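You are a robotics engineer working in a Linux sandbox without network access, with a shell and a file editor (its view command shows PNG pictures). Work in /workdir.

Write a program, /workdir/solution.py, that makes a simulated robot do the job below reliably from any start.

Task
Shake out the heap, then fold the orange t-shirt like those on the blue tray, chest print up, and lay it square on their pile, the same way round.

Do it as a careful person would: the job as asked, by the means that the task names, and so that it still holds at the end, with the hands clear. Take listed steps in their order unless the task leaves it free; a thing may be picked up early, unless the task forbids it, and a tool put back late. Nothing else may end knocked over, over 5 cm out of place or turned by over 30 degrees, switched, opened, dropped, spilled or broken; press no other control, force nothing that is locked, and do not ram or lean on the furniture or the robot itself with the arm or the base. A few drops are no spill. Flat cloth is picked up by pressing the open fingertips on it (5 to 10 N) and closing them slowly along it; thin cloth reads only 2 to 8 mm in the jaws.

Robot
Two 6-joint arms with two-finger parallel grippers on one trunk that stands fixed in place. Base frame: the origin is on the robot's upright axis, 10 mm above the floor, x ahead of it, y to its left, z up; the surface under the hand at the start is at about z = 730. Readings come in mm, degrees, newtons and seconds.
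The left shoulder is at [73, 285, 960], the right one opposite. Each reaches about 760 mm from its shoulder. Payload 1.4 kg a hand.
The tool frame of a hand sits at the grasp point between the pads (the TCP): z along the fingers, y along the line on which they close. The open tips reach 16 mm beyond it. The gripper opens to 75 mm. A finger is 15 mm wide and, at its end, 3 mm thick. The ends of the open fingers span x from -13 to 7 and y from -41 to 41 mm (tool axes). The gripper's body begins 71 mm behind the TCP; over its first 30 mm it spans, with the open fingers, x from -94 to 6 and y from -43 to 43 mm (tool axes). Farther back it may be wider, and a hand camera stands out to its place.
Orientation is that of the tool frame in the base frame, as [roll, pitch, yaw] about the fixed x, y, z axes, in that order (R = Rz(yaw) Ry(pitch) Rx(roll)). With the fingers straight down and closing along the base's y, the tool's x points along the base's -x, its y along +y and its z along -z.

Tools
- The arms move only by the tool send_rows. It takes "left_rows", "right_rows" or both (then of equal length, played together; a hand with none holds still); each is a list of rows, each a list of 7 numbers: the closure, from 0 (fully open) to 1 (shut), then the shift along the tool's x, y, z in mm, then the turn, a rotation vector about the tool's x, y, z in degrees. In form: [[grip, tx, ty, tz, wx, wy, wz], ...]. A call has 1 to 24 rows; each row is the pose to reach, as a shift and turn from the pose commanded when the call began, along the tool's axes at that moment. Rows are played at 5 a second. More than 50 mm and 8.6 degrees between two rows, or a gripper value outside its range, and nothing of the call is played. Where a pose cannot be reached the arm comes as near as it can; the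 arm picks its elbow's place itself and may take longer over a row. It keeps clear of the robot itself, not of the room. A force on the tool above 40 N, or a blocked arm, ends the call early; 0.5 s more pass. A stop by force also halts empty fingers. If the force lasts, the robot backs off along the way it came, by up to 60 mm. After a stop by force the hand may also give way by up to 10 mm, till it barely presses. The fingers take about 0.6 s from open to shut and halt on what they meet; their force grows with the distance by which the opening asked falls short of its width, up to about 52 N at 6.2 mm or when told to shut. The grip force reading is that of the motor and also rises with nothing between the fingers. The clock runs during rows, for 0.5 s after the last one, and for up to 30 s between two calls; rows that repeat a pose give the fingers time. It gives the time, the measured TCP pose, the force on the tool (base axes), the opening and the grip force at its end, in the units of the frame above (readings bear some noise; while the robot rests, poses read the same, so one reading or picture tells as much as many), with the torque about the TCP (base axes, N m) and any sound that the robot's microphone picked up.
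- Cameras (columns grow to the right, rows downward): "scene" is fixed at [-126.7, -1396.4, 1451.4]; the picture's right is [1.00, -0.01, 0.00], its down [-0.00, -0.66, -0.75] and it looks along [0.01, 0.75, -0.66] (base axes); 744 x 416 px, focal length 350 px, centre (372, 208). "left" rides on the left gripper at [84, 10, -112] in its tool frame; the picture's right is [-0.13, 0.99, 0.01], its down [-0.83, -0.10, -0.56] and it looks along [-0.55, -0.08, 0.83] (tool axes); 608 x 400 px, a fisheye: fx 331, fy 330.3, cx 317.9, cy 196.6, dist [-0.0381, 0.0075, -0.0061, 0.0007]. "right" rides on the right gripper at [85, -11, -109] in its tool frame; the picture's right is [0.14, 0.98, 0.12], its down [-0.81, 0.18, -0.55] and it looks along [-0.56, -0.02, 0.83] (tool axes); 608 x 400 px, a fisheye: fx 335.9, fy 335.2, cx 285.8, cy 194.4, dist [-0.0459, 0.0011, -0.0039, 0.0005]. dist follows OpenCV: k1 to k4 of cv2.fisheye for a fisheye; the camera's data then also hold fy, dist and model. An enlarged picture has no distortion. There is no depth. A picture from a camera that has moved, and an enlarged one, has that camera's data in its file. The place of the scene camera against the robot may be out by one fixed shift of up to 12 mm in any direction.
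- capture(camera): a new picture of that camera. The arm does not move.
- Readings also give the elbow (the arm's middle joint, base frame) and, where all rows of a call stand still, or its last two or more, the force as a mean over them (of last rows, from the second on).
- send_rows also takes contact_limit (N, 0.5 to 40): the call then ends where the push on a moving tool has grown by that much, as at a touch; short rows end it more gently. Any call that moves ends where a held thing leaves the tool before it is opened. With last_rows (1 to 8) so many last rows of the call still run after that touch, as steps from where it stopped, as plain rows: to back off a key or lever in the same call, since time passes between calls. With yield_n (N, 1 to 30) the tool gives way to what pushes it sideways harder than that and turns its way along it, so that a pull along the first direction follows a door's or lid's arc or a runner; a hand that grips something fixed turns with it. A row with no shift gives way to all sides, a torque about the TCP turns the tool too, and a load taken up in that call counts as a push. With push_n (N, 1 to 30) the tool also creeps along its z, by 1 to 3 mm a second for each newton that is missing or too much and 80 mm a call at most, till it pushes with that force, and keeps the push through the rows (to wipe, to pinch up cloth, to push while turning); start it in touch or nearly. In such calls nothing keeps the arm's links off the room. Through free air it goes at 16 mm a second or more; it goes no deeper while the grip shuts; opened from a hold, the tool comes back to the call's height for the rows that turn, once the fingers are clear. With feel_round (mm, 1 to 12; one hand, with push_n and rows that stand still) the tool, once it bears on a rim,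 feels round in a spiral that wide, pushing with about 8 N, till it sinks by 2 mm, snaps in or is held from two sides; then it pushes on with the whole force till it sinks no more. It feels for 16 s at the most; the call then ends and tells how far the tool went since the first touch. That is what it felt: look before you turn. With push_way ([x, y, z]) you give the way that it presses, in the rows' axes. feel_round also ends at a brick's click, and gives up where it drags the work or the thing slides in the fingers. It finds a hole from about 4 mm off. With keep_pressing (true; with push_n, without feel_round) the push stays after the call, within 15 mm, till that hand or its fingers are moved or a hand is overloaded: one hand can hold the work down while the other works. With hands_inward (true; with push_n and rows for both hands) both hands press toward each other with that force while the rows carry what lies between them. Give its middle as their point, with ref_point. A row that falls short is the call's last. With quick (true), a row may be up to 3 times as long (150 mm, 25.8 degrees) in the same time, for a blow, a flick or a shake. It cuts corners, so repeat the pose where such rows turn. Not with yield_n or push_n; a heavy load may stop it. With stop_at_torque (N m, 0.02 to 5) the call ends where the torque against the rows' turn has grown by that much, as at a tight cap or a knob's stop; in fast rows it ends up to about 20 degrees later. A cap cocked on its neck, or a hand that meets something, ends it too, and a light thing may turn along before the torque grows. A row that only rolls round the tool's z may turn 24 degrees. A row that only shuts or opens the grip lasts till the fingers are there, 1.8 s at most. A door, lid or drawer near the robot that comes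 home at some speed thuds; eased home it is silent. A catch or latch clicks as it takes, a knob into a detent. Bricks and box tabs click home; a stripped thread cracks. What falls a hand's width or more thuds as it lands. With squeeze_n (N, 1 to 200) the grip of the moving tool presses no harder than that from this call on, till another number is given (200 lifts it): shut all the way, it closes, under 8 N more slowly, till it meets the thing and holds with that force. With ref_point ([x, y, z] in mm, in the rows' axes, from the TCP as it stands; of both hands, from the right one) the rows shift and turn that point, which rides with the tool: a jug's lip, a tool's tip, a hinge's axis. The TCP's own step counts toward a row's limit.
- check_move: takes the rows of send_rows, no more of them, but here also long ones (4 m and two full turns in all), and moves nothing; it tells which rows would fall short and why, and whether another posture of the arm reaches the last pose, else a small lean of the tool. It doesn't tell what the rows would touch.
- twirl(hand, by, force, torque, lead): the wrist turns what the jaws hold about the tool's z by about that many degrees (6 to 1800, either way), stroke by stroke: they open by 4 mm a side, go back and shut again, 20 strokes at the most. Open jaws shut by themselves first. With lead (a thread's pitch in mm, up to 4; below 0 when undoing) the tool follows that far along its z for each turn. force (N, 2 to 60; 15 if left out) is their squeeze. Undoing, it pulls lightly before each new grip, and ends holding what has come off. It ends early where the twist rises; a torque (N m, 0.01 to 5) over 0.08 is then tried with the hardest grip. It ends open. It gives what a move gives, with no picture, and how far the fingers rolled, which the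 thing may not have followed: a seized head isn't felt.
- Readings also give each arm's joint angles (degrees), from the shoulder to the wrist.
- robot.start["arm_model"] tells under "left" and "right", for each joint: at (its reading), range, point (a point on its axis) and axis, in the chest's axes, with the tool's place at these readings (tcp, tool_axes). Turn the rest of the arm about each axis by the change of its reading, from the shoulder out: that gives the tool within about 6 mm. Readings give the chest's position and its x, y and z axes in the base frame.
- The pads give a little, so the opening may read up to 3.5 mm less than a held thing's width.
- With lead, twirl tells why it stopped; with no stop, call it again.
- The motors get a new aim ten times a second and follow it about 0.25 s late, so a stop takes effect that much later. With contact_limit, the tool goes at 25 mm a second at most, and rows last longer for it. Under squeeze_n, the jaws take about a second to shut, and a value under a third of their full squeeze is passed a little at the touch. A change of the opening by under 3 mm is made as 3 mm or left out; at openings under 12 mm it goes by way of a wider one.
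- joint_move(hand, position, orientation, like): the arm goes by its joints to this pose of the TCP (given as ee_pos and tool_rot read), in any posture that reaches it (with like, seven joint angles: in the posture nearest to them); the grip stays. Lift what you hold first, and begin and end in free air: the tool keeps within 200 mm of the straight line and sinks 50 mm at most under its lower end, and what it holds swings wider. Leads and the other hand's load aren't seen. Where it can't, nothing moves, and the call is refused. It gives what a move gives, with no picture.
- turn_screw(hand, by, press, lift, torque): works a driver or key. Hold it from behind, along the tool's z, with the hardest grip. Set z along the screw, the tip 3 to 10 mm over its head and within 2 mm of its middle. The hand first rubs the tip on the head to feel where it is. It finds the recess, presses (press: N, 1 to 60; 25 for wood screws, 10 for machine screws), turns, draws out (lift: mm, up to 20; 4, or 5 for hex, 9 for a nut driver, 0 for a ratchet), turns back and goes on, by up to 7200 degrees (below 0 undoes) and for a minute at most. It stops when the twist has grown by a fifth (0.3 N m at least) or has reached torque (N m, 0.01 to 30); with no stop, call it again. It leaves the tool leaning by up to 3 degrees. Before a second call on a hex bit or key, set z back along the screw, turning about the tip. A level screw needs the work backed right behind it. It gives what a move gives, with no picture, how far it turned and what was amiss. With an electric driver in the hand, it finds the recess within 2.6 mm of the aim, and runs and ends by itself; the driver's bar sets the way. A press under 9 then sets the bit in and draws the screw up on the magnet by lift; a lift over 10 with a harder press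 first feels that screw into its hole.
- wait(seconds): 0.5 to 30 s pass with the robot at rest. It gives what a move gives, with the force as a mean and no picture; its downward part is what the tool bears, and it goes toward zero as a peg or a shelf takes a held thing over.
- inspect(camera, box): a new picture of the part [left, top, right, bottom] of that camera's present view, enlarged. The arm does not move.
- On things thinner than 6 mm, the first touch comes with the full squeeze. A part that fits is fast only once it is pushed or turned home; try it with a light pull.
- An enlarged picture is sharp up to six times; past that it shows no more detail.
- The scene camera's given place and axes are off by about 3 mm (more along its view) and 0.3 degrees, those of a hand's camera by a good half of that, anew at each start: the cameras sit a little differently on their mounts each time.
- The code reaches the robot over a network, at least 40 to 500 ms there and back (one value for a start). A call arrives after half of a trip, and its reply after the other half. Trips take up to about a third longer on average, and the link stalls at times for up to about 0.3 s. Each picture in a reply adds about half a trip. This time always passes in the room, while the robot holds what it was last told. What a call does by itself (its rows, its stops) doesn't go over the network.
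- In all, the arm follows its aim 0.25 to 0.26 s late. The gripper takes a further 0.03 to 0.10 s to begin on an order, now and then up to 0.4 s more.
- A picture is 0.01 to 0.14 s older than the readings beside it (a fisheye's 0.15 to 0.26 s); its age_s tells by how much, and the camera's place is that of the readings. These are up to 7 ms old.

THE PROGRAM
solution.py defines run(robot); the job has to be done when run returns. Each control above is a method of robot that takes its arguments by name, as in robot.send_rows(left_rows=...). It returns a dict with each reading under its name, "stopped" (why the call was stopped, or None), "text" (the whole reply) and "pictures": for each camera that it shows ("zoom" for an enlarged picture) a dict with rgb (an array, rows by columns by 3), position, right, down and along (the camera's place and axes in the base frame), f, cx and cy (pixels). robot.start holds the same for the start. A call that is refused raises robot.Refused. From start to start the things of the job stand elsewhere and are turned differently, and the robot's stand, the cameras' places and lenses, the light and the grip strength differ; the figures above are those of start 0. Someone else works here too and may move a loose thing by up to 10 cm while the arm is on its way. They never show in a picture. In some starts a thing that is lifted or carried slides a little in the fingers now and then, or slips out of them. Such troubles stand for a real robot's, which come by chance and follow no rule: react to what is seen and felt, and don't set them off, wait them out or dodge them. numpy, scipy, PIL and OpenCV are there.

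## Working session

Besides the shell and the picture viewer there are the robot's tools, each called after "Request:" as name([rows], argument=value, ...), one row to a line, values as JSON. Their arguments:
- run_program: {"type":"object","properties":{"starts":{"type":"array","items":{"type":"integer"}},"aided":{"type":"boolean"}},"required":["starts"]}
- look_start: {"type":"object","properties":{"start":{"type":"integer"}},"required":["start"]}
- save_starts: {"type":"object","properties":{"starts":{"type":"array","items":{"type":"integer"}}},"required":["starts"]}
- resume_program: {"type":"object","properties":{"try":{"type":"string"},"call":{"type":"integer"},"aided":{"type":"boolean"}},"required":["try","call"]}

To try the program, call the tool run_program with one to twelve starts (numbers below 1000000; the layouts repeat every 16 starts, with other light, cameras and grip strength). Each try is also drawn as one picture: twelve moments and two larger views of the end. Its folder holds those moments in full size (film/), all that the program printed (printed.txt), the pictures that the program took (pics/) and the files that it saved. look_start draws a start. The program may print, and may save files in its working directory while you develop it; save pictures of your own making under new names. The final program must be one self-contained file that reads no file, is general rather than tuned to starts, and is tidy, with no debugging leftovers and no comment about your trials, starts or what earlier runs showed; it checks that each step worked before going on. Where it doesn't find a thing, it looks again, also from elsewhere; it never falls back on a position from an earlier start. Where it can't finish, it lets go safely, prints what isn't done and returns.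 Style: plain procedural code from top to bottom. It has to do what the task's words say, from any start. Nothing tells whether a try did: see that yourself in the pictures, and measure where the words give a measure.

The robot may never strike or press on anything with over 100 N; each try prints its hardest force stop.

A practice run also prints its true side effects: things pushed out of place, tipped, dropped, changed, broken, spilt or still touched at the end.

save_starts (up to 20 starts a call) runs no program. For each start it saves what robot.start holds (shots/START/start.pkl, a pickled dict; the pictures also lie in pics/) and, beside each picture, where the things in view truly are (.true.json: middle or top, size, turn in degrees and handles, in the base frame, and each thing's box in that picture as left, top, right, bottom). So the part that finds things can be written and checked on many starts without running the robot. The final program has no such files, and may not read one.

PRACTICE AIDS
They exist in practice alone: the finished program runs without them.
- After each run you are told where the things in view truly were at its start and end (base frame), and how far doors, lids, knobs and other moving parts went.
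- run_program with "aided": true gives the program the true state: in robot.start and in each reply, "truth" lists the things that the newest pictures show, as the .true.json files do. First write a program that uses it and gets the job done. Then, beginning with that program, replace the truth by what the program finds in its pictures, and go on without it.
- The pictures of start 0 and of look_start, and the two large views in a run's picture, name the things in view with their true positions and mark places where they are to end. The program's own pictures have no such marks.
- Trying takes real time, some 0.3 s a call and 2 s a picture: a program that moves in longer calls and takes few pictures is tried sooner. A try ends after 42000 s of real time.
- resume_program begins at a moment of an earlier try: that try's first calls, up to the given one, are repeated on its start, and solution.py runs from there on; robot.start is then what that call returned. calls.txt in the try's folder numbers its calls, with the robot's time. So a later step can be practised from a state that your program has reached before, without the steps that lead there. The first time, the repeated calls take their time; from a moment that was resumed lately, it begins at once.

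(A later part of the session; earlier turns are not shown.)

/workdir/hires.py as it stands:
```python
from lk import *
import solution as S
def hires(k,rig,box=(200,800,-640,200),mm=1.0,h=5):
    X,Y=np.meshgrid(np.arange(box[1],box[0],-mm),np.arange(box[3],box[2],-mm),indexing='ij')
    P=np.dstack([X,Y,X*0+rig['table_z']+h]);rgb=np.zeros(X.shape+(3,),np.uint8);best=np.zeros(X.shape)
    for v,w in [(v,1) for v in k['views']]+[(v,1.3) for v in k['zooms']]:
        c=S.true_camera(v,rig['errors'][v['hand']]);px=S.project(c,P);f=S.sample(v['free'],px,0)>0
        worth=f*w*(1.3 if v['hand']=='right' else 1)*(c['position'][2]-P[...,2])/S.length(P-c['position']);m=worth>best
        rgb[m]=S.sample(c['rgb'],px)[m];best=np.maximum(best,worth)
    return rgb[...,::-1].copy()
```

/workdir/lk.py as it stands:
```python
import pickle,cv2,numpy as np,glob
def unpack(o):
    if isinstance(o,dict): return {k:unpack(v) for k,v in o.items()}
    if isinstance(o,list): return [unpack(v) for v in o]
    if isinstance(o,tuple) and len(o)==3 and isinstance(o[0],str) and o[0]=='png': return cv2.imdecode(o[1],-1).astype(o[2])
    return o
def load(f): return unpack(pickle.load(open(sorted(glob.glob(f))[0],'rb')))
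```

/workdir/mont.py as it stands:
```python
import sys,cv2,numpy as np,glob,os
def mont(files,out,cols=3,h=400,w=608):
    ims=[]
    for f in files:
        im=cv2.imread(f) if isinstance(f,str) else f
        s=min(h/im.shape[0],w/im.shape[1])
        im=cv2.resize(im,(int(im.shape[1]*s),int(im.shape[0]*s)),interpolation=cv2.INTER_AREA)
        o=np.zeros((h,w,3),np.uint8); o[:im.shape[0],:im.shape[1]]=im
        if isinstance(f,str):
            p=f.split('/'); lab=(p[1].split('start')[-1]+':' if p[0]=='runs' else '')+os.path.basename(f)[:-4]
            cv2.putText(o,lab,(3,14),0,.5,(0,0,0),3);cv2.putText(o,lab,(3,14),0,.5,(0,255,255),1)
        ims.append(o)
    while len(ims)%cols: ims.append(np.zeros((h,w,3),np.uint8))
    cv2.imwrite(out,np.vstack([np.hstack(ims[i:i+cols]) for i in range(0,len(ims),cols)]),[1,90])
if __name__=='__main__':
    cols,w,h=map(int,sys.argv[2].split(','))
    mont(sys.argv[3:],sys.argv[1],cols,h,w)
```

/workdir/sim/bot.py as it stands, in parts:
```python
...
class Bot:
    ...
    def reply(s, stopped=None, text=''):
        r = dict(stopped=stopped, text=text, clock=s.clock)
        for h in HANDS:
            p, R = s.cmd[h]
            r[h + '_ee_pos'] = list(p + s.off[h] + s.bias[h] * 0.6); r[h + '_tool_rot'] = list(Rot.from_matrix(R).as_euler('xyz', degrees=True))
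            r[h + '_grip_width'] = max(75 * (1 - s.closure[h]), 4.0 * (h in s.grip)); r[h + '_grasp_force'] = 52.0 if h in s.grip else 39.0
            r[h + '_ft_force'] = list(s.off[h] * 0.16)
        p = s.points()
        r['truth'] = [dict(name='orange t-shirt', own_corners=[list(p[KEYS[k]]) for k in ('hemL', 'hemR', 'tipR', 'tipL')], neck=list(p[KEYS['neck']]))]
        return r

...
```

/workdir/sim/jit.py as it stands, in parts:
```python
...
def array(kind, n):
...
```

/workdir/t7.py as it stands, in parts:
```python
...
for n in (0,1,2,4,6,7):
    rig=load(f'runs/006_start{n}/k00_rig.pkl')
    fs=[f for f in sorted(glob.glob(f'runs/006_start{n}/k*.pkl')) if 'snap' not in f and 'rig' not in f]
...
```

```bash
cd /workdir && for n in 0 1 3 4 6 9; do echo == $n; grep -E "STATE|TROUBLE|TRAY|Trouble|TEXT|stopped" runs/008_start$n/log.txt | cut -c1-260; grep -E "^\[" runs/008_start$n/log.txt | tail -1 | cut -c1-40; done
```

```text
== 0
STATE None None [0. 0. 0. 0. 0. 0. 0. 0. 0.] 249.56061095101114 6
STATE one None [0. 0. 0. 0. 0. 0. 0. 0. 0.] 621.1459876082479 348
STATE ends [ 273.3 -473.7   51.8    1. ] [70.  70.  70.  70.  70.  99.5 99.  76.8  3.2] 711.7555673947743 0
STATE side [502.  968.7 316.   -1. ] [ 0.   0.   0.   0.  99.7  0.  26.3  0.   0. ] 96.9095739399745 0
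TROUBLE the spot to pinch is out of reach
STATE None None [0. 0. 0. 0. 0. 0. 0. 0. 0.] 98.08612446335724 0
TROUBLE the spot to pinch is out of reach
STATE None None [0. 0. 0. 0. 0. 0. 0. 0. 0.] 78.11033915731275 0
TROUBLE the spot to pinch is out of reach
STATE None None [0. 0. 0. 0. 0. 0. 0. 0. 0.] 96.69056906630658 0
TROUBLE the spot to pinch is out of reach
STATE None None [0. 0. 0. 0. 0. 0. 0. 0. 0.] 96.21179624144918 0
TROUBLE the spot to pinch is out of reach
STATE None None [0. 0. 0. 0. 0. 0. 0. 0. 0.] 68.60121932914785 0
TROUBLE the spot to pinch is out of reach
    raise Trouble("the shirt did not come to lie flat")
<run_path>.Trouble: the shirt did not come to lie flat
TRAY [570.4 259.3  -5.5] [498.6 217.9 -21.6] [495.4 421.3] -5.456879867336417
TRAY [477.9 402.6] -13.027181473403822
TRAY [493.5 424.2] -7.383264090490077
[230.1 +2.2 w24/4739] send_rows n4 Q  l:
== 1
STATE None None [0. 0. 0. 0. 0. 0. 0. 0. 0.] 293.11546182780256 2
STATE one None [0. 0. 0. 0. 0. 0. 0. 0. 0.] 640.9419814668197 2
STATE ends [559.1 106.1 281.3  -1. ] [72.1 61.  75.3 90.5 78.   0.  39.9 22.4  7.3] 620.3530731308988 0
STATE one None [0. 0. 0. 0. 0. 0. 0. 0. 0.] 651.8101444176782 0
STATE ends [688.   66.6 286.9  -1. ] [ 0.  94.5 95.5 95.6 47.8  0.   0.  14.6  3.5] 713.8619301697343 0
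STATE one None [0. 0. 0. 0. 0. 0. 0. 0. 0.] 687.7240069139332 826
STATE ends [268.3 -96.8 319.8  -1. ] [83.  70.  70.  70.  79.2 95.9 98.5 80.9 17.5] 689.7747781045191 985
TROUBLE a move ended early (it fell short)
STATE None None [0. 0. 0. 0. 0. 0. 0. 0. 0.] 483.05061232581716 0
STATE one None [0. 0. 0. 0. 0. 0. 0. 0. 0.] 485.85686385886436 2
    raise Trouble("the shirt did not come to lie flat")
<run_path>.Trouble: the shirt did not come to lie flat
TRAY [608.1 206.8  14.2] [538.3 160.1  -2.7] [511.8 342.6] 14.197975235496259
TRAY [561.8 315.5] -75.57325748946454
TRAY [513.1 342.6] 14.309105314270179
[295.5 +1.9 w1/4065] send_rows n4 Q  l: 
== 3
STATE None None [0. 0. 0. 0. 0. 0. 0. 0. 0.] 251.2245604560846 0
STATE one None [0. 0. 0. 0. 0. 0. 0. 0. 0.] 642.251554462438 0
STATE ends [ 355.8 -342.6   43.6    1. ] [84.3 37.  92.5 75.1 87.  85.5 28.4  0.   0. ] 633.7025934232171 0
STATE side [ 629.4 -659.8  192.1   -1. ] [ 0.   0.   0.   9.8 90.3 70.  70.  70.   7. ] 681.5898942921183 30
STATE one None [0. 0. 0. 0. 0. 0. 0. 0. 0.] 748.0899225084223 0
STATE ends [367.5  34.6 313.1  -1. ] [42.1 58.  97.3 71.  77.9 32.4 51.5 82.3 14. ] 677.393310871972 231
STATE side [532.7 236.7 181.1   1. ] [ 1.8  0.   0.  23.9 88.1 70.  70.  70.  21. ] 550.0067935926929 0
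    TEXT the left forearm leant on something, up to 8 N
    raise Trouble(f"a move ended early ({rig['reply']['stopped'] or 'it fell short'})")
<run_path>.Trouble: a move ended early (it fell short)
    TEXT the left forearm leant on something, up to 5 N
[211.7 +0.8 w29/3432] send_rows n10 Q  l
== 4
STATE None None [0. 0. 0. 0. 0. 0. 0. 0. 0.] 238.47150900461844 222
STATE one None [0. 0. 0. 0. 0. 0. 0. 0. 0.] 237.6090838251127 283
STATE one None [0. 0. 0. 0. 0. 0. 0. 0. 0.] 521.4320616122465 0
STATE ends [ 619.6 -342.9   95.7    1. ] [ 0.  93.4 98.8 83.1 85.3  0.   0.4  0.   0. ] 512.0140280043594 0
STATE one None [0. 0. 0. 0. 0. 0. 0. 0. 0.] 702.2391982704951 0
STATE ends [ 692.9 -624.2  104.6    1. ] [70.  70.  70.  85.6 97.5 99.3 62.6  0.   0. ] 721.7975620180982 0
STATE side [ 662.7 -535.7   77.7    1. ] [ 0.   0.  27.9 78.3 77.7 18.4 83.6 86.  15.6] 680.7472121495283 0
    raise Trouble("the spot to pinch is out of reach")
<run_path>.Trouble: the spot to pinch is out of reach
TRAY [608.9 204.8   7.6] [548.4 166.7  -6.7] [518.9 349.7] 7.5977230542831
TRAY [505.2 338.2] 2.8874612332483176
TRAY [488.2 365.5] 1.8063929419075937
[252.2 +2.0 w1/3295] send_rows n4 Q  l: 
== 6
STATE None None [0. 0. 0. 0. 0. 0. 0. 0. 0.] 277.0252047389852 33
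STATE one None [0. 0. 0. 0. 0. 0. 0. 0. 0.] 564.1627710122857 15
STATE one None [0. 0. 0. 0. 0. 0. 0. 0. 0.] 680.0205530914774 31
STATE ends [ 660.8 -495.1   89.2    1. ] [27.6 98.5 95.5 89.7 86.2  0.  32.6 41.7 49.3] 651.3405438792754 0
STATE side [732.5 181.7 271.7  -1. ] [47.5 53.4 37.5 69.3 92.2 93.3 93.2 87.4 47.5] 693.1410647226651 0
[220.0 +2.9 w110/2915] send_rows n11 Q stopped in row 10 (left hand): the force on the tool passed its limit at 73 N (the readings are from after the stop); the commanded pose is now the measured one l: [735.8  -0.9 758.4] F[0.1 0.3 0.7] g2.8/57.8 r: [ 652.1 -
    TEXT stops so far: 1, the hardest at 73 N | stopped in row 10 (left hand): the force on the tool passed its limit at 73 N (the readings are from after the stop); the commanded pose is now the measured one
    raise Trouble(f"a move ended early ({rig['reply']['stopped'] or 'it fell short'})")
<run_path>.Trouble: a move ended early (stopped in row 10 (left hand): the force on the tool passed its limit at 73 N (the readings are from after the stop); the commanded pose is now the measured one)
    TEXT stops so far: 1, the hardest at 73 N
    TEXT stops so far: 1, the hardest at 73 N
    TEXT stops so far: 1, the hardest at 73 N
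[227.3 +3.9 w9/3039] send_rows n16 Q  l:
== 9
STATE None None [0. 0. 0. 0. 0. 0. 0. 0. 0.] 283.1083796173616 19
STATE one None [0. 0. 0. 0. 0. 0. 0. 0. 0.] 641.1589075159695 0
STATE ends [ 360.7 -342.4   39.1    1. ] [82.3 99.1 99.1 93.1 93.8 33.1 41.5 12.9  0. ] 616.4101036196585 0
TROUBLE a move ended early (it fell short)
STATE None None [0. 0. 0. 0. 0. 0. 0. 0. 0.] 510.1585319883747 0
STATE one None [0. 0. 0. 0. 0. 0. 0. 0. 0.] 650.7265433523465 0
STATE ends [ 369.9 -367.9   43.1    1. ] [55.  39.8 84.3 92.9 90.6 47.2 91.5 47.2  0. ] 621.7253360354395 0
TROUBLE a move ended early (it fell short)
    raise Trouble(f"a move ended early ({rig['reply']['stopped'] or 'it fell short'})")
<run_path>.Trouble: a move ended early (it fell short)
    raise Trouble(f"a move ended early ({rig['reply']['stopped'] or 'it fell short'})")
<run_path>.Trouble: a move ended early (it fell short)
TRAY [612.7 236.   -0.6] [523.8 185.6 -20.7] [524.5 393.3] -0.6350281053525691
TRAY [496.6 369.9] -10.798828959843073
TRAY [516.6 394.2] -3.91990912525399
[315.0 +3.8 w1/4120] send_rows n4 Q  l: 
```

```bash
cd /workdir && export OMP_NUM_THREADS=1 && cat > vw.py <<'E'
"""vw.py run starts cols mm [k numbers]: looks of real runs from above, with true corners and the pinches that followed"""
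import sys,re
from hires import *
from mont import mont
run,starts,cols,mm=sys.argv[1],sys.argv[2].split(','),int(sys.argv[3]),float(sys.argv[4]);want=sys.argv[5:]
box=eval(S.os.environ.get('BOX','(150,820,-680,260)'));ims=[]
px=lambda p:(int((box[3]-p[1])/mm),int((box[1]-p[0])/mm))
for n in starts:
    d=f'runs/{run}_start{n}';rig=load(d+'/k00_rig.pkl');log=open(d+'/log.txt').read()
    for f in sorted(glob.glob(d+'/k*_look.pkl')):
        i=int(re.search(r'/k(\d+)',f)[1])
        if want and str(i) not in want and f'{n}:{i}' not in want:continue
        k=load(f);im=hires(k,rig,box,mm/2,float(S.os.environ.get('H',5)));im=cv2.resize(im,None,fx=.5,fy=.5,interpolation=cv2.INTER_AREA)
        t=k['truth'].get('orange t-shirt')
        if t and 'own_corners' in t:
            for p,c in zip(t['own_corners']+[t['neck']],[(0,0,255),(0,255,255),(0,255,0),(255,255,0),(255,0,255)]):cv2.circle(im,px(p),4,c,1)
        m=re.search(rf'LOOK {i}\n(?:(?!LOOK).)*?PLAN (\w+)[^\[]*\[([^\]]*)\]',log,re.S)
        if m:
            for p in np.array(m[2].split(),float).reshape(-1,3):cv2.drawMarker(im,px(p),(255,255,255),0,9,1)
        cv2.putText(im,f'{n}:{i} {m[1] if m else ""}',(3,12),0,.45,(0,255,255),1);ims.append(im)
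mont(ims,'v/m.jpg',cols,*ims[0].shape[:2])
E
python3 vw.py 008 0,1,3 5 2.5 0:1 0:2 0:5 0:8 $(for i in $(seq 1 16); do echo 1:$i 3:$i; done); ls runs/008_start1 runs/008_start6 | tr '\n' ' '
```

```text
runs/008_start1: calls.txt film film.png k00_rig.pkl k01_look.pkl k02_look.pkl k03_snap_taut.pkl k04_snap_down.pkl k05_look.pkl k06_look.pkl k07_snap_taut.pkl k08_snap_down.pkl k09_look.pkl k10_look.pkl k11_snap_taut.pkl k12_snap_down.pkl k13_look.pkl k14_snap_taut.pkl k15_look.pkl k16_look.pkl k17_look.pkl k18_snap_down.pkl k19_look.pkl k20_snap_down.pkl k21_look.pkl log.txt pics printed.txt solution.py  runs/008_start6: calls.txt film film.png k00_rig.pkl k01_look.pkl k02_look.pkl k03_look.pkl k04_snap_taut.pkl k05_snap_down.pkl k06_look.pkl k07_snap_taut.pkl k08_snap_down.pkl k09_look.pkl log.txt pics printed.txt solution.py 
```

View /workdir/v/m.jpg

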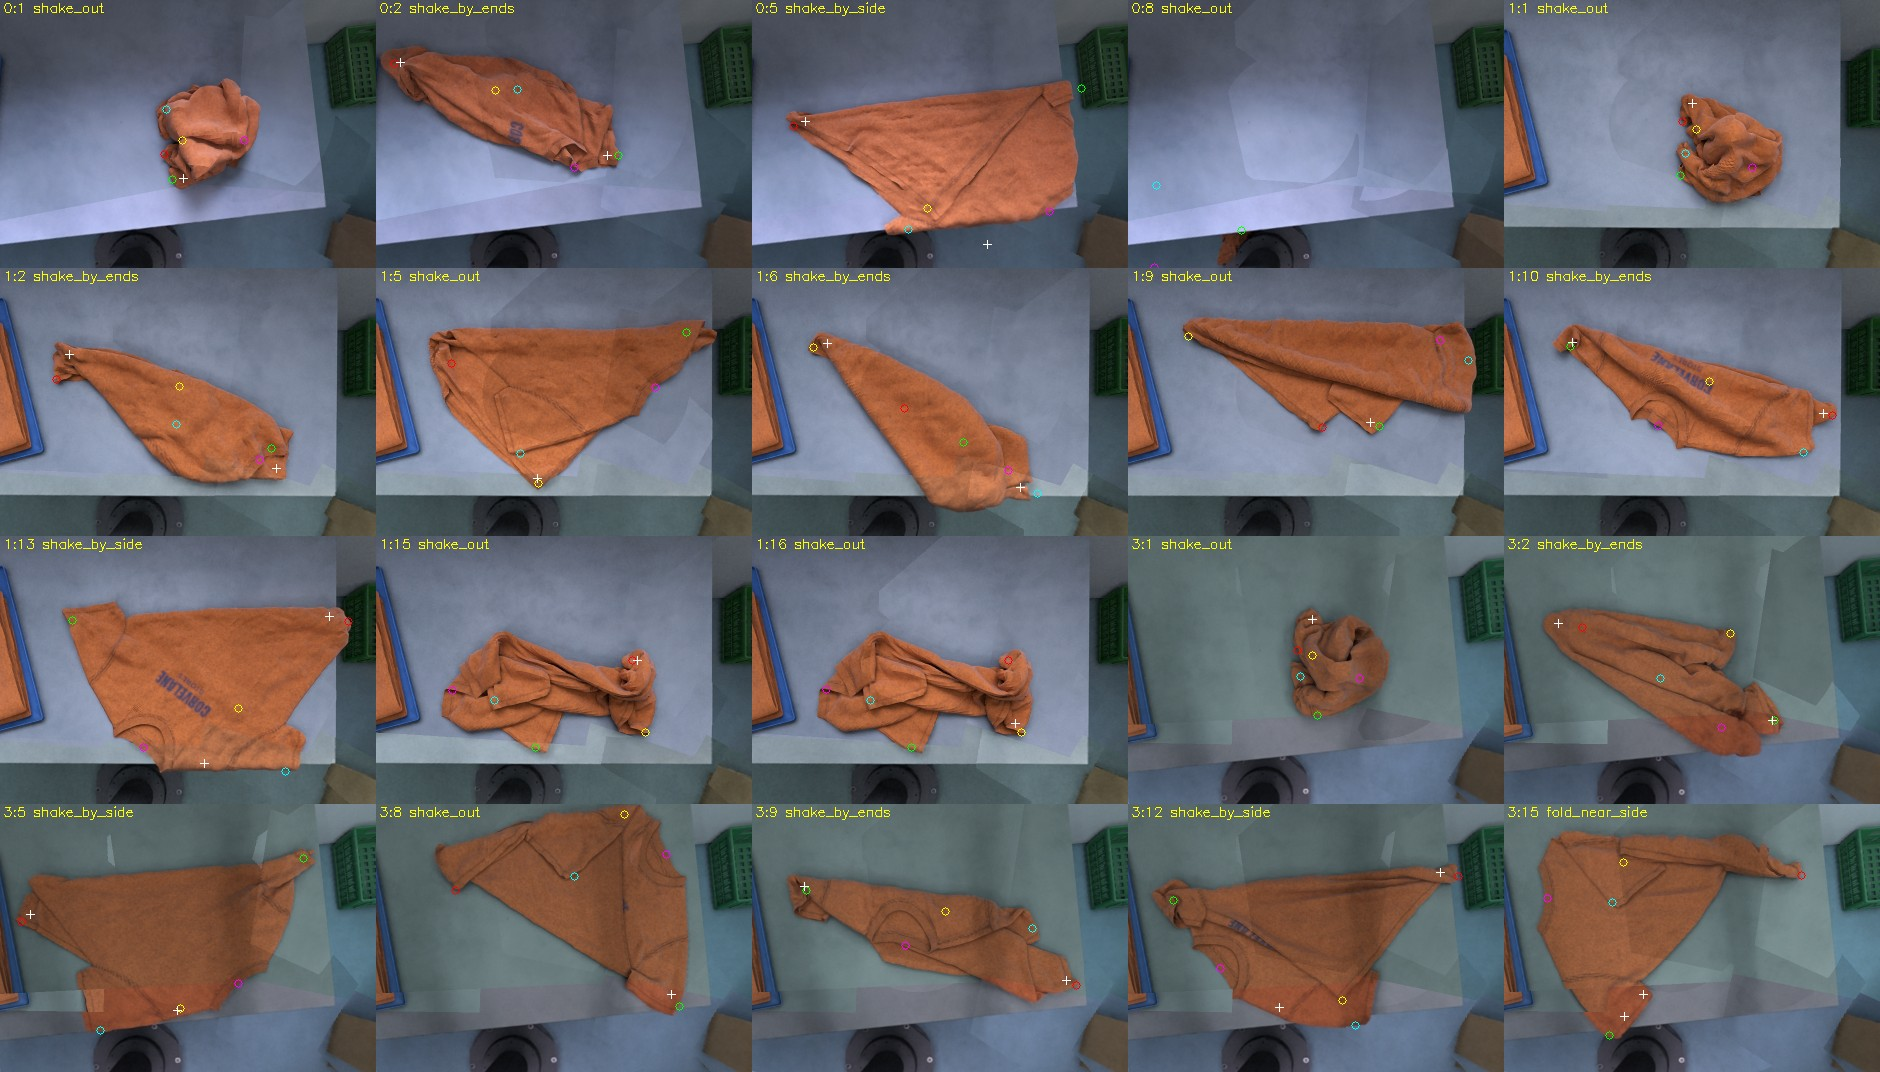

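```bash
cd /workdir && export OMP_NUM_THREADS=1 && python3 vw.py 008 4,6,9 5 2.5 $(for i in $(seq 1 14); do echo 4:$i 6:$i 9:$i; done); cut -c1-230 runs/008_start6/log.txt | sed -n '11,75p'
```

```text
[39.9 +6.9 w4/56] send_rows n4 Q  l: [ 443.7  314.7 1168.5] F[-0.2  0.4  1.7] g0.0/44.0 r: [ 451.7 -315.3 1171.1] F[-4.4  0.5 -6.2] g0.0/44.3
[44.5 +4.6 w2/63] send_rows n4 Q  l: [ 434.6  222.6 1180.3] F[3.3 0.2 4.6] g0.0/44.2 r: [ 438.  -221.8 1179.5] F[-1.2  0.2 -3.2] g0.0/44.2
[49.1 +4.6 w1/70] send_rows n4 Q  l: [ 405.9  156.4 1229.2] F[ 0.   0.2 -1.6] g0.0/44.1 r: [ 408.9 -156.6 1233. ] F[-0.7  0.  -1.4] g0.0/44.2
LOOK 1
STATE None None [0. 0. 0. 0. 0. 0. 0. 0. 0.] 277.0252047389852 33
PLAN shake_out 36 329 7.0 15 [ 621.7 -335.   739.5] [-15.8  14.6   0. ] [595.3 148.7 764.5] [21.6 44.4 21.9]
[56.0 +6.9 w3/80] send_rows n8 Q  l: [ 312.9  327.9 1205.2] F[-0.1  0.2  0.1] g0.0/44.0 r: [ 600.5 -338.   935.6] F[-1.   0.8  0.1] g50.0/0.0
[59.6 +3.6 w85/165] send_rows n13 Q  r: [ 628.2 -334.8  777. ] F[ 5.1 -0.2  7.3] g5.2/57.7
[65.5 +5.9 w219/384] send_rows n24 Q  r: [ 479.6 -163.5 1096.7] F[2.8 0.3 0.1] g4.5/58.0
[67.4 +1.9 w64/448] send_rows n5 Q  r: [583.9 150.  800.2] F[-2.9 -2.7  1.3] g4.5/58.2
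[69.8 +2.4 w69/517] send_rows n7 Q  r: [559.7 131.8 975.8] F[ 1.1  1.4 -1.2] g36.4/0.1
[73.0 +3.2 w2/519] send_rows n11 Q  l: [ 445.5  314.5 1162.8] F[ 0.1 -0.4  0.6] g0.0/44.4 r: [ 454.1 -313.7 1171.3] F[4.3 0.7 4.9] g0.0/39.4
[77.5 +4.5 w1/526] send_rows n4 Q  l: [ 436.4  222.5 1178. ] F[-1.5 -0.4 -2.3] g0.0/44.0 r: [ 441.7 -222.3 1183.3] F[-0.3 -0.1 -1.5] g0.0/39.3
[82.0 +4.5 w1/532] send_rows n4 Q  l: [ 407.9  155.9 1229.9] F[-0.3  0.6  0.9] g0.0/43.9 r: [ 410.7 -155.4 1232.1] F[ 0.8 -0.8  1. ] g0.0/39.7
LOOK 2
STATE one None [0. 0. 0. 0. 0. 0. 0. 0. 0.] 564.1627710122857 15
PLAN shake_out 36 321 6.0 15 [ 379.  -337.5  739.5] [-19.4   1.8   0. ] [595.3 148.7 764.5] [21.6 44.4 21.9]
[88.8 +6.8 w2/541] send_rows n8 Q  l: [ 317.   327.2 1204.9] F[ 0.8 -0.1  0.8] g0.0/43.8 r: [ 399.7 -346.4  929.4] F[4.1 0.9 1.6] g49.7/0.1
[92.6 +3.8 w101/642] send_rows n13 Q  r: [ 387.2 -340.   761.3] F[-0.4  0.4  8.3] g4.5/57.6
[98.4 +5.8 w213/854] send_rows n24 Q  r: [ 477.9 -163.9 1095.5] F[-5.   0.1 -4.8] g3.8/57.4
[100.4 +2.0 w75/930] send_rows n5 Q  r: [582.9 149.9 798.8] F[ 6.6  4.  -0.1] g3.8/58.1
[102.7 +2.3 w68/997] send_rows n7 Q  r: [558.4 127.6 975. ] F[-7.3 -4.9 -2.1] g36.0/0.0
[105.9 +3.2 w25/1022] send_rows n11 Q  l: [ 442.7  315.5 1164. ] F[-0.1 -0.8 -1.3] g0.0/44.1 r: [ 450.7 -314.8 1168.3] F[ 0.8 -0.2  1.7] g0.0/45.2
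[110.5 +4.6 w1/1029] send_rows n4 Q  l: [ 434.   222.9 1179.6] F[0.1 0.  0. ] g0.0/44.0 r: [ 438.4 -223.3 1180.4] F[-0.4  0.2 -0.6] g0.0/44.5
[115.0 +4.5 w2/1036] send_rows n4 Q  l: [ 406.2  154.7 1230.5] F[0.7 0.3 0.5] g0.0/43.7 r: [ 408.8 -155.3 1235.5] F[-2.2  0.2 -3.4] g0.0/44.3
LOOK 3
STATE one None [0. 0. 0. 0. 0. 0. 0. 0. 0.] 680.0205530914774 31
PLAN shake_by_ends 16 124 6.0 4 [ 616.8  139.9  739.5  385.7 -441.1  739.5] [-134.6  -28.4    0.1   74.9   -1.1   -0. ] [ 326.4  124.5 1319.5  377.  -498.7 1319.5] [-106.1   -5.4   64.4   79.7   -6.7  -58.7]
[124.4 +9.4 w4/1049] send_rows n19 Q  l: [596.9 147.7 916.1] F[ 3.5 -2.6  0.1] g50.0/0.1 r: [ 398.1 -453.7  934.5] F[ 1.  -0.1  0.5] g50.4/0.1
[128.0 +3.6 w113/1161] send_rows n13 Q  l: [620.5 136.5 755.7] F[-5.4  3.   8.5] g7.3/27.5 r: [ 381.  -449.5  763.4] F[1.6 0.6 5. ] g3.8/58.0
[130.5 +2.5 w109/1271] send_rows n7 Q  l: [ 326.5  120.5 1304.8] F[ 1.3 -1.8  1. ] g6.3/21.0 r: [ 351.6 -498.1 1339.5] F[1.4 0.8 4. ] g3.5/57.8
[132.2 +1.7 w70/1341] send_rows n2   l: [ 326.   127.3 1309. ] F[ 0.5  0.5 -6.9] g6.3/19.8 r: [ 356.8 -563.9 1339.3] F[0.4 1.  0. ] g3.5/57.4
[134.1 +1.9 w62/1402] send_rows n2   l: [ 326.7  111.1 1306.2] F[ 0.5 -3.9 -0.6] g4.5/58.8 r: [ 367.1 -624.1 1344.1] F[-0.2  5.7  0.3] g3.5/58.1
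SNAP 4 taut [ 326.6  104.7 1310.1  397.3 -621.1 1318.9]
PLAN shake_and_lay 28 580 -6.0 11 [ 325.8  131.8 1319.5  383.9 -583.  1319.5] [-97.6  -0.4  67.6  79.    0.6 -72.4] [ 594.9  153.7  767.5  653.  -561.2  767.5] [-85.7   8.2  14.4  87.2  -1.2 -22.5]
[141.9 +7.8 w223/1705] send_rows n23 Q  l: [597.6 148.5 784.4] F[-6.9  1.1  1.2] g4.2/58.8 r: [ 644.7 -566.1  805.5] F[ 4.1 -1.5  0.3] g3.5/57.7
SNAP 5 down [ 598.1  145.   772.8  653.2 -557.   770.7]
[146.6 +4.7 w66/1842] send_rows n7 Q  l: [580.4 165.8 947.2] F[ 7.4 -1.9  1.4] g36.4/0.0 r: [ 614.5 -555.8  971.8] F[-2.   0.6 -1. ] g36.4/0.0
[150.6 +4.0 w3/1845] send_rows n15 Q  l: [ 447.5  313.  1164.2] F[ 0.  -0.7 -0.4] g0.0/41.2 r: [ 452.3 -315.8 1164.8] F[-2.7 -0.5 -2.4] g0.0/40.5
[155.2 +4.6 w1/1852] send_rows n4 Q  l: [ 436.3  223.4 1178.7] F[0.9 0.6 2. ] g0.0/41.6 r: [ 442.  -221.3 1182.2] F[-2.3 -0.2 -2.3] g0.0/40.4
[159.7 +4.5 w2/1859] send_rows n4 Q  l: [ 408.3  156.4 1230.9] F[ 1.5 -0.9  0.5] g0.0/41.2 r: [ 411.7 -155.3 1233.7] F[ 0.2  1.  -0.4] g0.0/40.6
LOOK 6
STATE ends [ 660.8 -495.1   89.2    1. ] [27.6 98.5 95.5 89.7 86.2  0.  32.6 41.7 49.3] 651.3405438792754 0
PLAN shake_by_side 16 97 9.0 11 [ 483.3  144.5  739.5  520.5 -420.8  739.5] [92.6 -1.  -0.  93.  -1.2 -0. ] [ 328.8   95.2 1364.5  374.7 -469.5 1319.5] [ 82.7  -4.8 -69.8  83.5  -7.3 -58.5]
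[168.3 +8.6 w4/1871] send_rows n15 Q  l: [483.  147.7 925.1] F[-0.1  0.   0.3] g50.0/0.1 r: [ 515.3 -423.9  937.7] F[ 3.8 -0.9  2.2] g49.3/0.0
[171.9 +3.6 w74/1945] send_rows n13 Q  l: [481.1 148.  759.5] F[-1.8  0.5  6.2] g4.5/58.2 r: [ 520.1 -425.7  764.4] F[0.2 0.3 6.1] g3.8/22.9
[174.3 +2.4 w111/2057] send_rows n7 Q  l: [ 324.7  101.9 1348. ] F[-0.7  1.2 -6.4] g3.8/58.4 r: [ 351.  -466.8 1344.8] F[ 0.1  2.5 -3.8] g3.8/22.3
[175.8 +1.5 w50/2107] send_rows n2   l: [ 323.7  132.4 1345.4] F[ 0.1  0.6 -6.4] g3.8/58.4 r: [ 351.1 -508.3 1342. ] F[0.  1.8 0.9] g3.8/21.7
[177.2 +1.4 w55/2162] send_rows n2   l: [ 325.6  118.2 1342.3] F[ 1.9 -5.1 -2.6] g3.8/57.3 r: [ 359.7 -566.  1346. ] F[-0.8  8.1 -5.3] g3.8/22.7
SNAP 7 taut [ 327.9  108.9 1351.2  388.4 -560.9 1320.6]
PLAN shake_and_lay 31 192 8.0 15 [ 323.8  156.7 1364.5  377.3 -501.6 1319.5] [ 86.6  -4.4 -70.9  79.1   0.5 -67.2] [ 635.7  182.1  763.   761.  -470.4  767.5] [ 94.6  -2.4 -23.5  94.4  -5.4 -40.6]
[185.2 +8.0 w236/2462] send_rows n24 Q  l: [643.3 181.3 781.1] F[ 1.8 -0.6 -0.2] g3.8/58.4 r: [ 746.  -467.5  804. ] F[ 4.  -0.4 -0.4] g3.8/22.6
[186.5 +1.3 w46/2509] send_rows n1 Q  l: [634.8 181.8 769.6] F[ 3.5 -1.  -0.1] g3.8/57.9 r: [ 746.2 -467.1  803.5] F[-10.    1.5   2.4] g3.8/22.2
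SNAP 8 down [ 639.4  176.2  759.5  760.7 -462.6  764.8]
[191.2 +4.7 w88/2664] send_rows n7 Q  l: [609.8 188.8 941.2] F[-6.9  0.8 -2.2] g35.7/0.0 r: [ 713.9 -464.6  978.4] F[ 0.  -1.   0.2] g35.7/0.0
[195.4 +4.2 w3/2667] send_rows n16 Q  l: [ 447.6  311.9 1166.4] F[-0.8 -1.  -0.6] g0.0/45.3 r: [ 449.9 -316.3 1164.4] F[-0.8 -1.2 -1.4] g0.0/44.4
[199.9 +4.5 w2/2674] send_rows n4 Q  l: [ 437.2  221.6 1179. ] F[1.1 0.1 1.9] g0.0/44.5 r: [ 440.5 -222.9 1181.4] F[1.8 0.1 2.1] g0.0/44.4
[204.4 +4.5 w2/2682] send_rows n4 Q  l: [ 408.1  156.5 1230.7] F[-3.6 -0.8 -4.9] g0.0/44.6 r: [ 411.5 -156.4 1232. ] F[ 2.5 -1.1  2.6] g0.0/44.8
LOOK 9
STATE side [732.5 181.7 271.7  -1. ] [47.5 53.4 37.5 69.3 92.2 93.3 93.2 87.4 47.5] 693.1410647226651 0
PLAN fold_near_side 18 3643 -31.0 13 [ 421.   -21.2  739.5  582.2 -494.2  739.5] [-89.    4.3   0.   91.6  -2.5  -0. ] [ 787.7  -10.6  763.7  669.8 -496.7  759.5] [-118.4   26.5   72.9   92.5   -8.4  -17.7]
[213.0 +8.6 w5/2695] send_rows n15 Q  l: [417.8  -8.7 925.5] F[-2.5  0.8 -1.1] g44.4/0.2 r: [ 561.9 -492.   938.6] F[ 1.3 -0.7  1.9] g44.4/0.1
[217.1 +4.1 w110/2805] send_rows n13 Q  l: [424.9 -17.  759.1] F[-0.4  1.8  4.5] g2.8/57.6 r: [ 585.7 -500.8  771.1] F[2.4 0.1 6.2] g3.1/58.5
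[220.0 +2.9 w110/2915] send_rows n11 Q stopped in row 10 (left hand): the force on the tool passed its limit at 73 N (the readings are from after the stop); the commanded pose is now the measured one l: [735.8  -0.9 758.4] F[0.1 0
    TEXT stops so far: 1, the hardest at 73 N | stopped in row 10 (left hand): the force on the tool passed its limit at 73 N (the readings are from after the stop); the commanded pose is now the measured one
```

View /workdir/v/m.jpg

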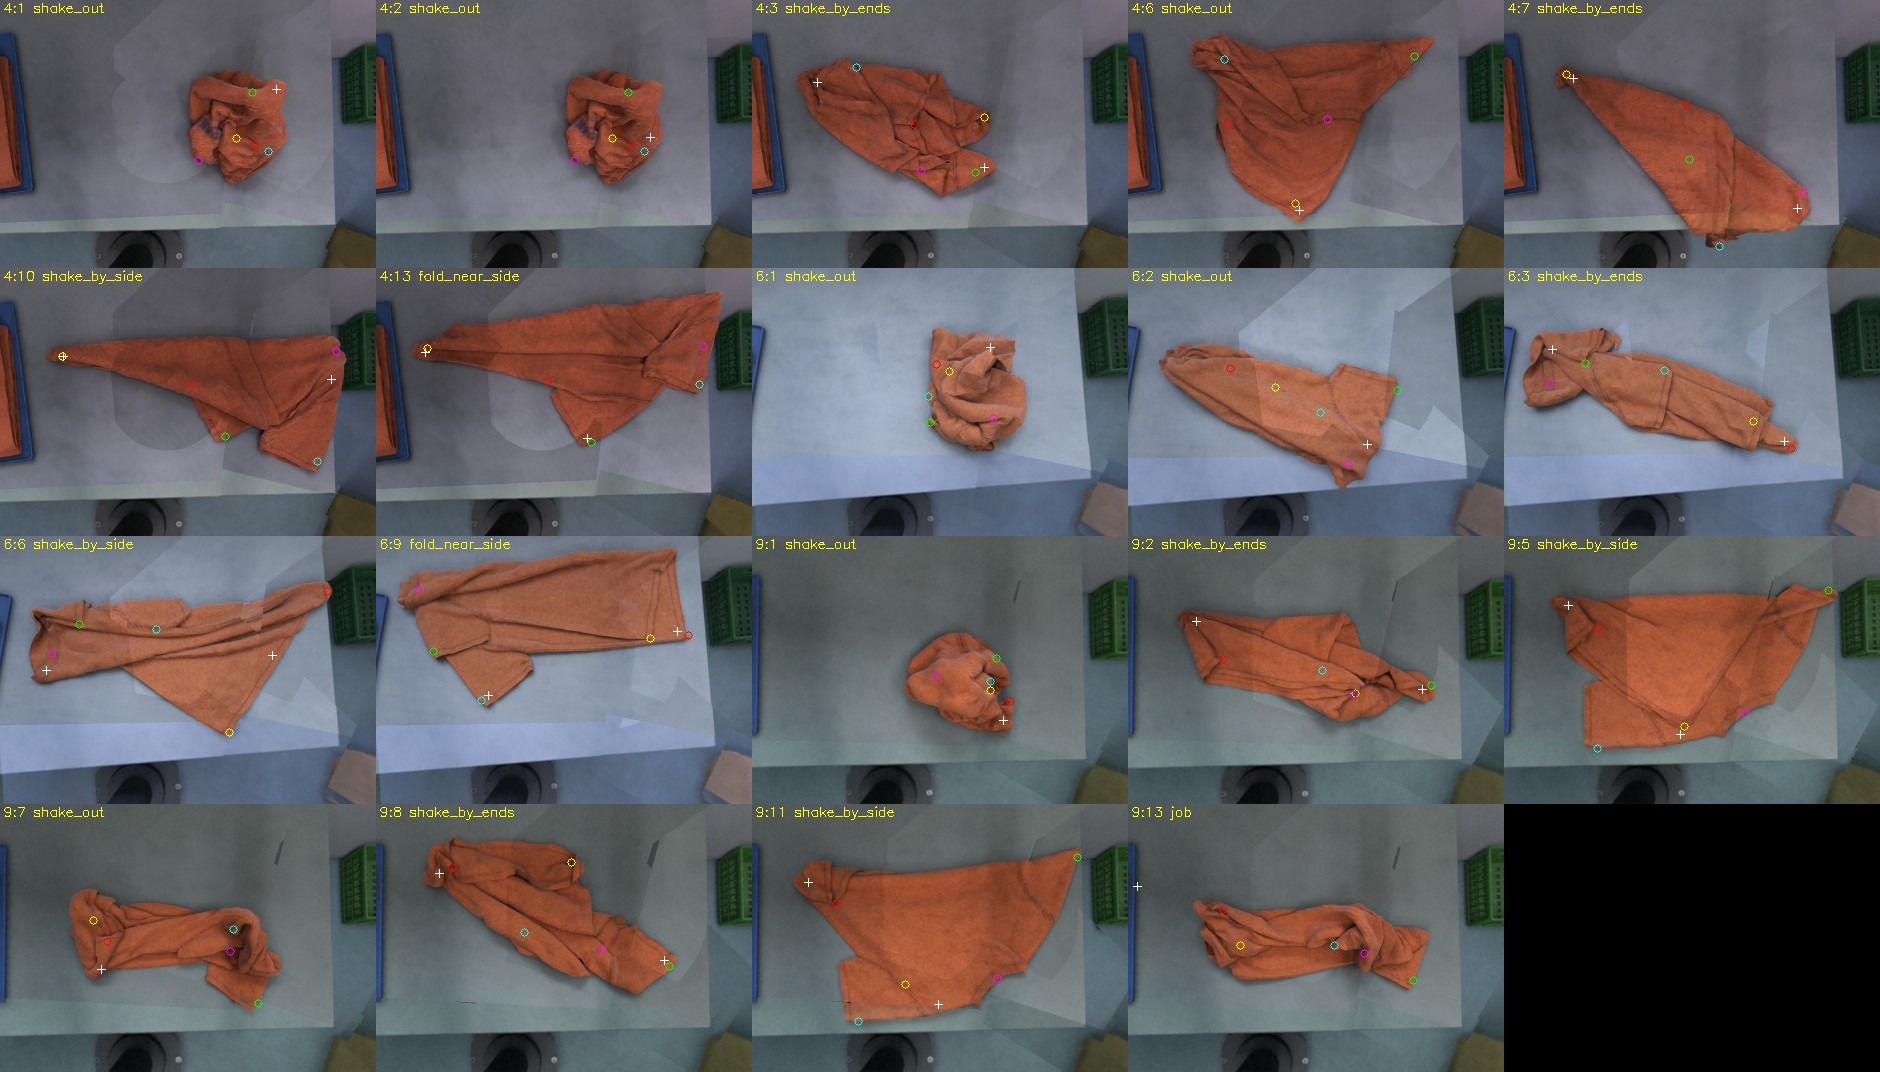

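```bash
cd /workdir && for n in 1 9; do echo == $n; grep -B4 -A3 -E "TROUBLE" runs/008_start$n/log.txt | cut -c1-260; done; echo; sed -n 16,22p runs/008_start4/log.txt | cut -c1-200; sed -n 100,104p runs/008_start9/calls.txt | cut -c1-300; grep -h -i "reach" runs/00[3-7]*/printed.txt runs/00[3-7]*/log.txt | head -5 | cut -c1-400
```

```text
== 1
[197.4 +1.0 w41/3157] send_rows n2   l: [ 317.9   46.9 1329.3] F[ 0.1 -8.8  6.1] g3.8/11.0 r: [ 315.4 -493.  1372.6] F[ 0.3  7.6 -4.5] g3.6/53.0
SNAP 14 taut [ 340.8   47.1 1305.   336.6 -488.1 1364.7]
PLAN shake_and_lay 31 329 3.0 13 [ 341.5   17.6 1314.7  339.  -505.5 1359.7] [-102.6   22.3   68.1  -99.7    7.9   76.8] [ 721.5   15.8  762.7  601.9 -506.8  758.2] [-98.4  12.8  48.6 -93.1   4.9  27.6]
[200.3 +2.9 w96/3270] send_rows n24 Q  l: [ 221.3   11.5 1333.4] F[-0.3 -1.1 -1.2] g3.8/10.1 r: [ 219.3 -496.5 1388.8] F[1.7 0.7 0.9] g3.6/52.9
TROUBLE a move ended early (it fell short)
[203.0 +2.7 w79/3349] send_rows n10 Q  l: [ 428.5   -3.3 1003.9] F[ 3.7 -2.8  0.8] g3.8/9.8 r: [ 437.3 -363.4 1077.5] F[ 3.8 -2.3  4.1] g3.1/53.0
[204.2 +1.2 w28/3377] send_rows n3 Q  l: [444.6 -15.4 862.8] F[ 4.9 -3.4 -0.2] g3.8/10.6 r: [ 438.8 -367.8  858.9] F[2.1 0.3 0.5] g3.1/53.1
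[205.6 +1.4 w44/3421] send_rows n3   l: [444.5 -13.7 863.6] F[ 1.7 -0.9  0.1] g45.1/0.0 r: [ 438.  -368.8  858.3] F[-0.7 -0.1  0.6] g45.4/0.0
== 9
[130.0 +1.4 w54/1633] send_rows n2 Q  l: [ 318.9   34.3 1353.5] F[-0.1 -4.7 -4.9] g4.0/55.8 r: [ 344.6 -454.3 1321.4] F[ 1.   9.2 -3.1] g3.6/16.6
SNAP 6 taut [ 333.4   26.5 1343.6  352.  -457.6 1308.8]
PLAN shake_and_lay 34 225 5.0 24 [ 336.3   54.8 1359.1  348.3 -417.6 1314.1] [-108.5  -14.8   72.9   79.    -2.9  -60.3] [ 631.7   62.3  757.6  738.2 -407.7  762.1] [-94.2   3.1  32.8  92.5  -3.4 -36.9]
[134.4 +4.4 w98/1788] send_rows n24 Q  l: [ 228.4   48.3 1353.9] F[ 2.3 -0.6 -2.1] g4.0/56.0 r: [ 237.5 -409.4 1337.2] F[ 0.1  2.4 -4.1] g3.6/16.5
TROUBLE a move ended early (it fell short)
[137.8 +3.4 w97/1886] send_rows n12 Q  l: [ 439.4    2.6 1014.5] F[-5.1  3.7 -3. ] g4.0/56.3 r: [ 457.3 -345.  1086.7] F[-3.8 -1.  -3.7] g3.6/16.1
[139.4 +1.6 w49/1935] send_rows n3 Q  l: [442.2  -3.4 868.3] F[-3.2  2.9 -0.6] g4.0/55.9 r: [ 458.2 -346.5  863.3] F[ 1.2 -0.1 -1.1] g3.6/15.9
[141.1 +1.7 w65/1999] send_rows n3   l: [444.2  -2.5 870.7] F[ 1.1 -1.   0.4] g45.4/0.0 r: [ 457.3 -346.8  863.1] F[ 0.5  1.  -1.1] g44.6/0.1
--
[240.7 +1.4 w24/3636] send_rows n2 Q  l: [ 324.4   62.3 1355.9] F[ 0.7 -5.1 -4.8] g4.3/56.1 r: [ 345.9 -466.6 1334.1] F[-1.5  8.9 -5.1] g4.0/14.1
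SNAP 12 taut [ 338.9   54.7 1346.3  353.2 -470.4 1321.8]
PLAN shake_and_lay 34 233 6.0 14 [ 335.8   75.1 1359.1  348.8 -437.9 1314.1] [-107.3  -11.6   72.6   78.    -2.8  -60.4] [ 631.2   82.6  757.6  738.7 -428.1  762.1] [-92.1   5.7  31.8  92.3  -4.  -37.7]
[245.2 +4.5 w75/3739] send_rows n24 Q  l: [ 230.3   73.5 1354.8] F[ 1.4 -0.4 -4.6] g4.3/56.1 r: [ 246.3 -428.9 1346.5] F[ 0.3  4.2 -5.2] g4.0/13.9
TROUBLE a move ended early (it fell short)
[248.2 +3.0 w71/3810] send_rows n11 Q  l: [ 421.5   -5.7 1063.9] F[-2.5  3.2 -2.4] g4.0/55.9 r: [ 449.6 -353.  1083.3] F[ 1.7 -0.2  0.5] g4.0/13.3
Traceback (most recent call last):
  File "solution.py", line 1137, in shake_out

PLAN shake_out 36 323 7.0 15 [ 596.6 -430.9  732.3] [-25.2  15.8   0. ] [599.9 115.3 757.3] [19.3 43.  21.3]
[33.3 +3.7 w2/66] send_rows n7 Q  l: [ 312.2  326.3 1201.6] F[ 0.6 -0.5  1.5] g0.0/41.2 r: [ 581.8 -431.7  925.7] F[ 9.2 -1.3  2. ] g49.6/0.0
[36.5 +3.2 w65/131] send_rows n13 Q  r: [ 595.  -434.8  751.8] F[-4.5  1.   3.7] g0.0/42.4
[42.0 +5.5 w21/151] send_rows n24 Q  r: [ 466.4 -186.2 1087.4] F[-4.9  0.7 -3.8] g0.0/42.1
[43.6 +1.6 w2/154] send_rows n5 Q  r: [591.7 108.2 769.5] F[-9.7 -5.9 -0.1] g0.0/42.0
[45.8 +2.2 w2/156] send_rows n7 Q  r: [571.8  88.3 953.2] F[-1.6 -0.5 -2.1] g36.0/0.0
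[48.6 +2.8 w2/158] send_rows n11 Q  l: [ 446.2  315.1 1164.2] F[-1.  -0.5  0.6] g0.0/40.9 r: [ 446.8 -312.3 1166.4] F[ 0.4 -0.3 -0.1] g0.0/42.2
100 128.6 s send_rows
101 130.0 s send_rows
102 130.4 s inspect
103 130.9 s capture
104 131.4 s capture
-180 760 0 0 right hand would fall short: row 22, 23, 24 (row 22: the arm would meet the robot's body; short by 8.0 mm and 0.0 degrees; no clear posture reaches the last pose from here)
-180 760 0 20 right hand would fall short: row 10, 11, 12, 13, 14, 15, 16, 17, 18, 19, 20, 21, 22, 23, 24 (row 10: the arm would meet the robot's body; short by 13.0 mm and 0.0 degrees; no clear posture reaches the last pose from here)
-180 760 0 40 right hand would fall short: row 8, 9, 10, 11, 12, 13, 14, 15, 16, 17, 18, 19, 20, 21, 22, 23, 24 (row 8: the arm would meet the robot's body; short by 10.0 mm and 0.0 degrees; no clear posture reaches the last pose from here)
-180 760 0 -20 right hand would fall short: row 24 (row 24: the arm would meet the robot's body; short by 9.0 mm and 0.0 degrees; no clear posture reaches the last pose from here; it does with the tool turned by [0.0, 15.0, 0.0] degrees about the base axes)
-180 760 60 0 right hand would fall short: row 18, 19, 20, 21, 22, 23, 24 (row 18: the arm would meet the robot's body; short by 3.0 mm and 0.0 degrees; no clear posture reaches the last pose from here)
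```

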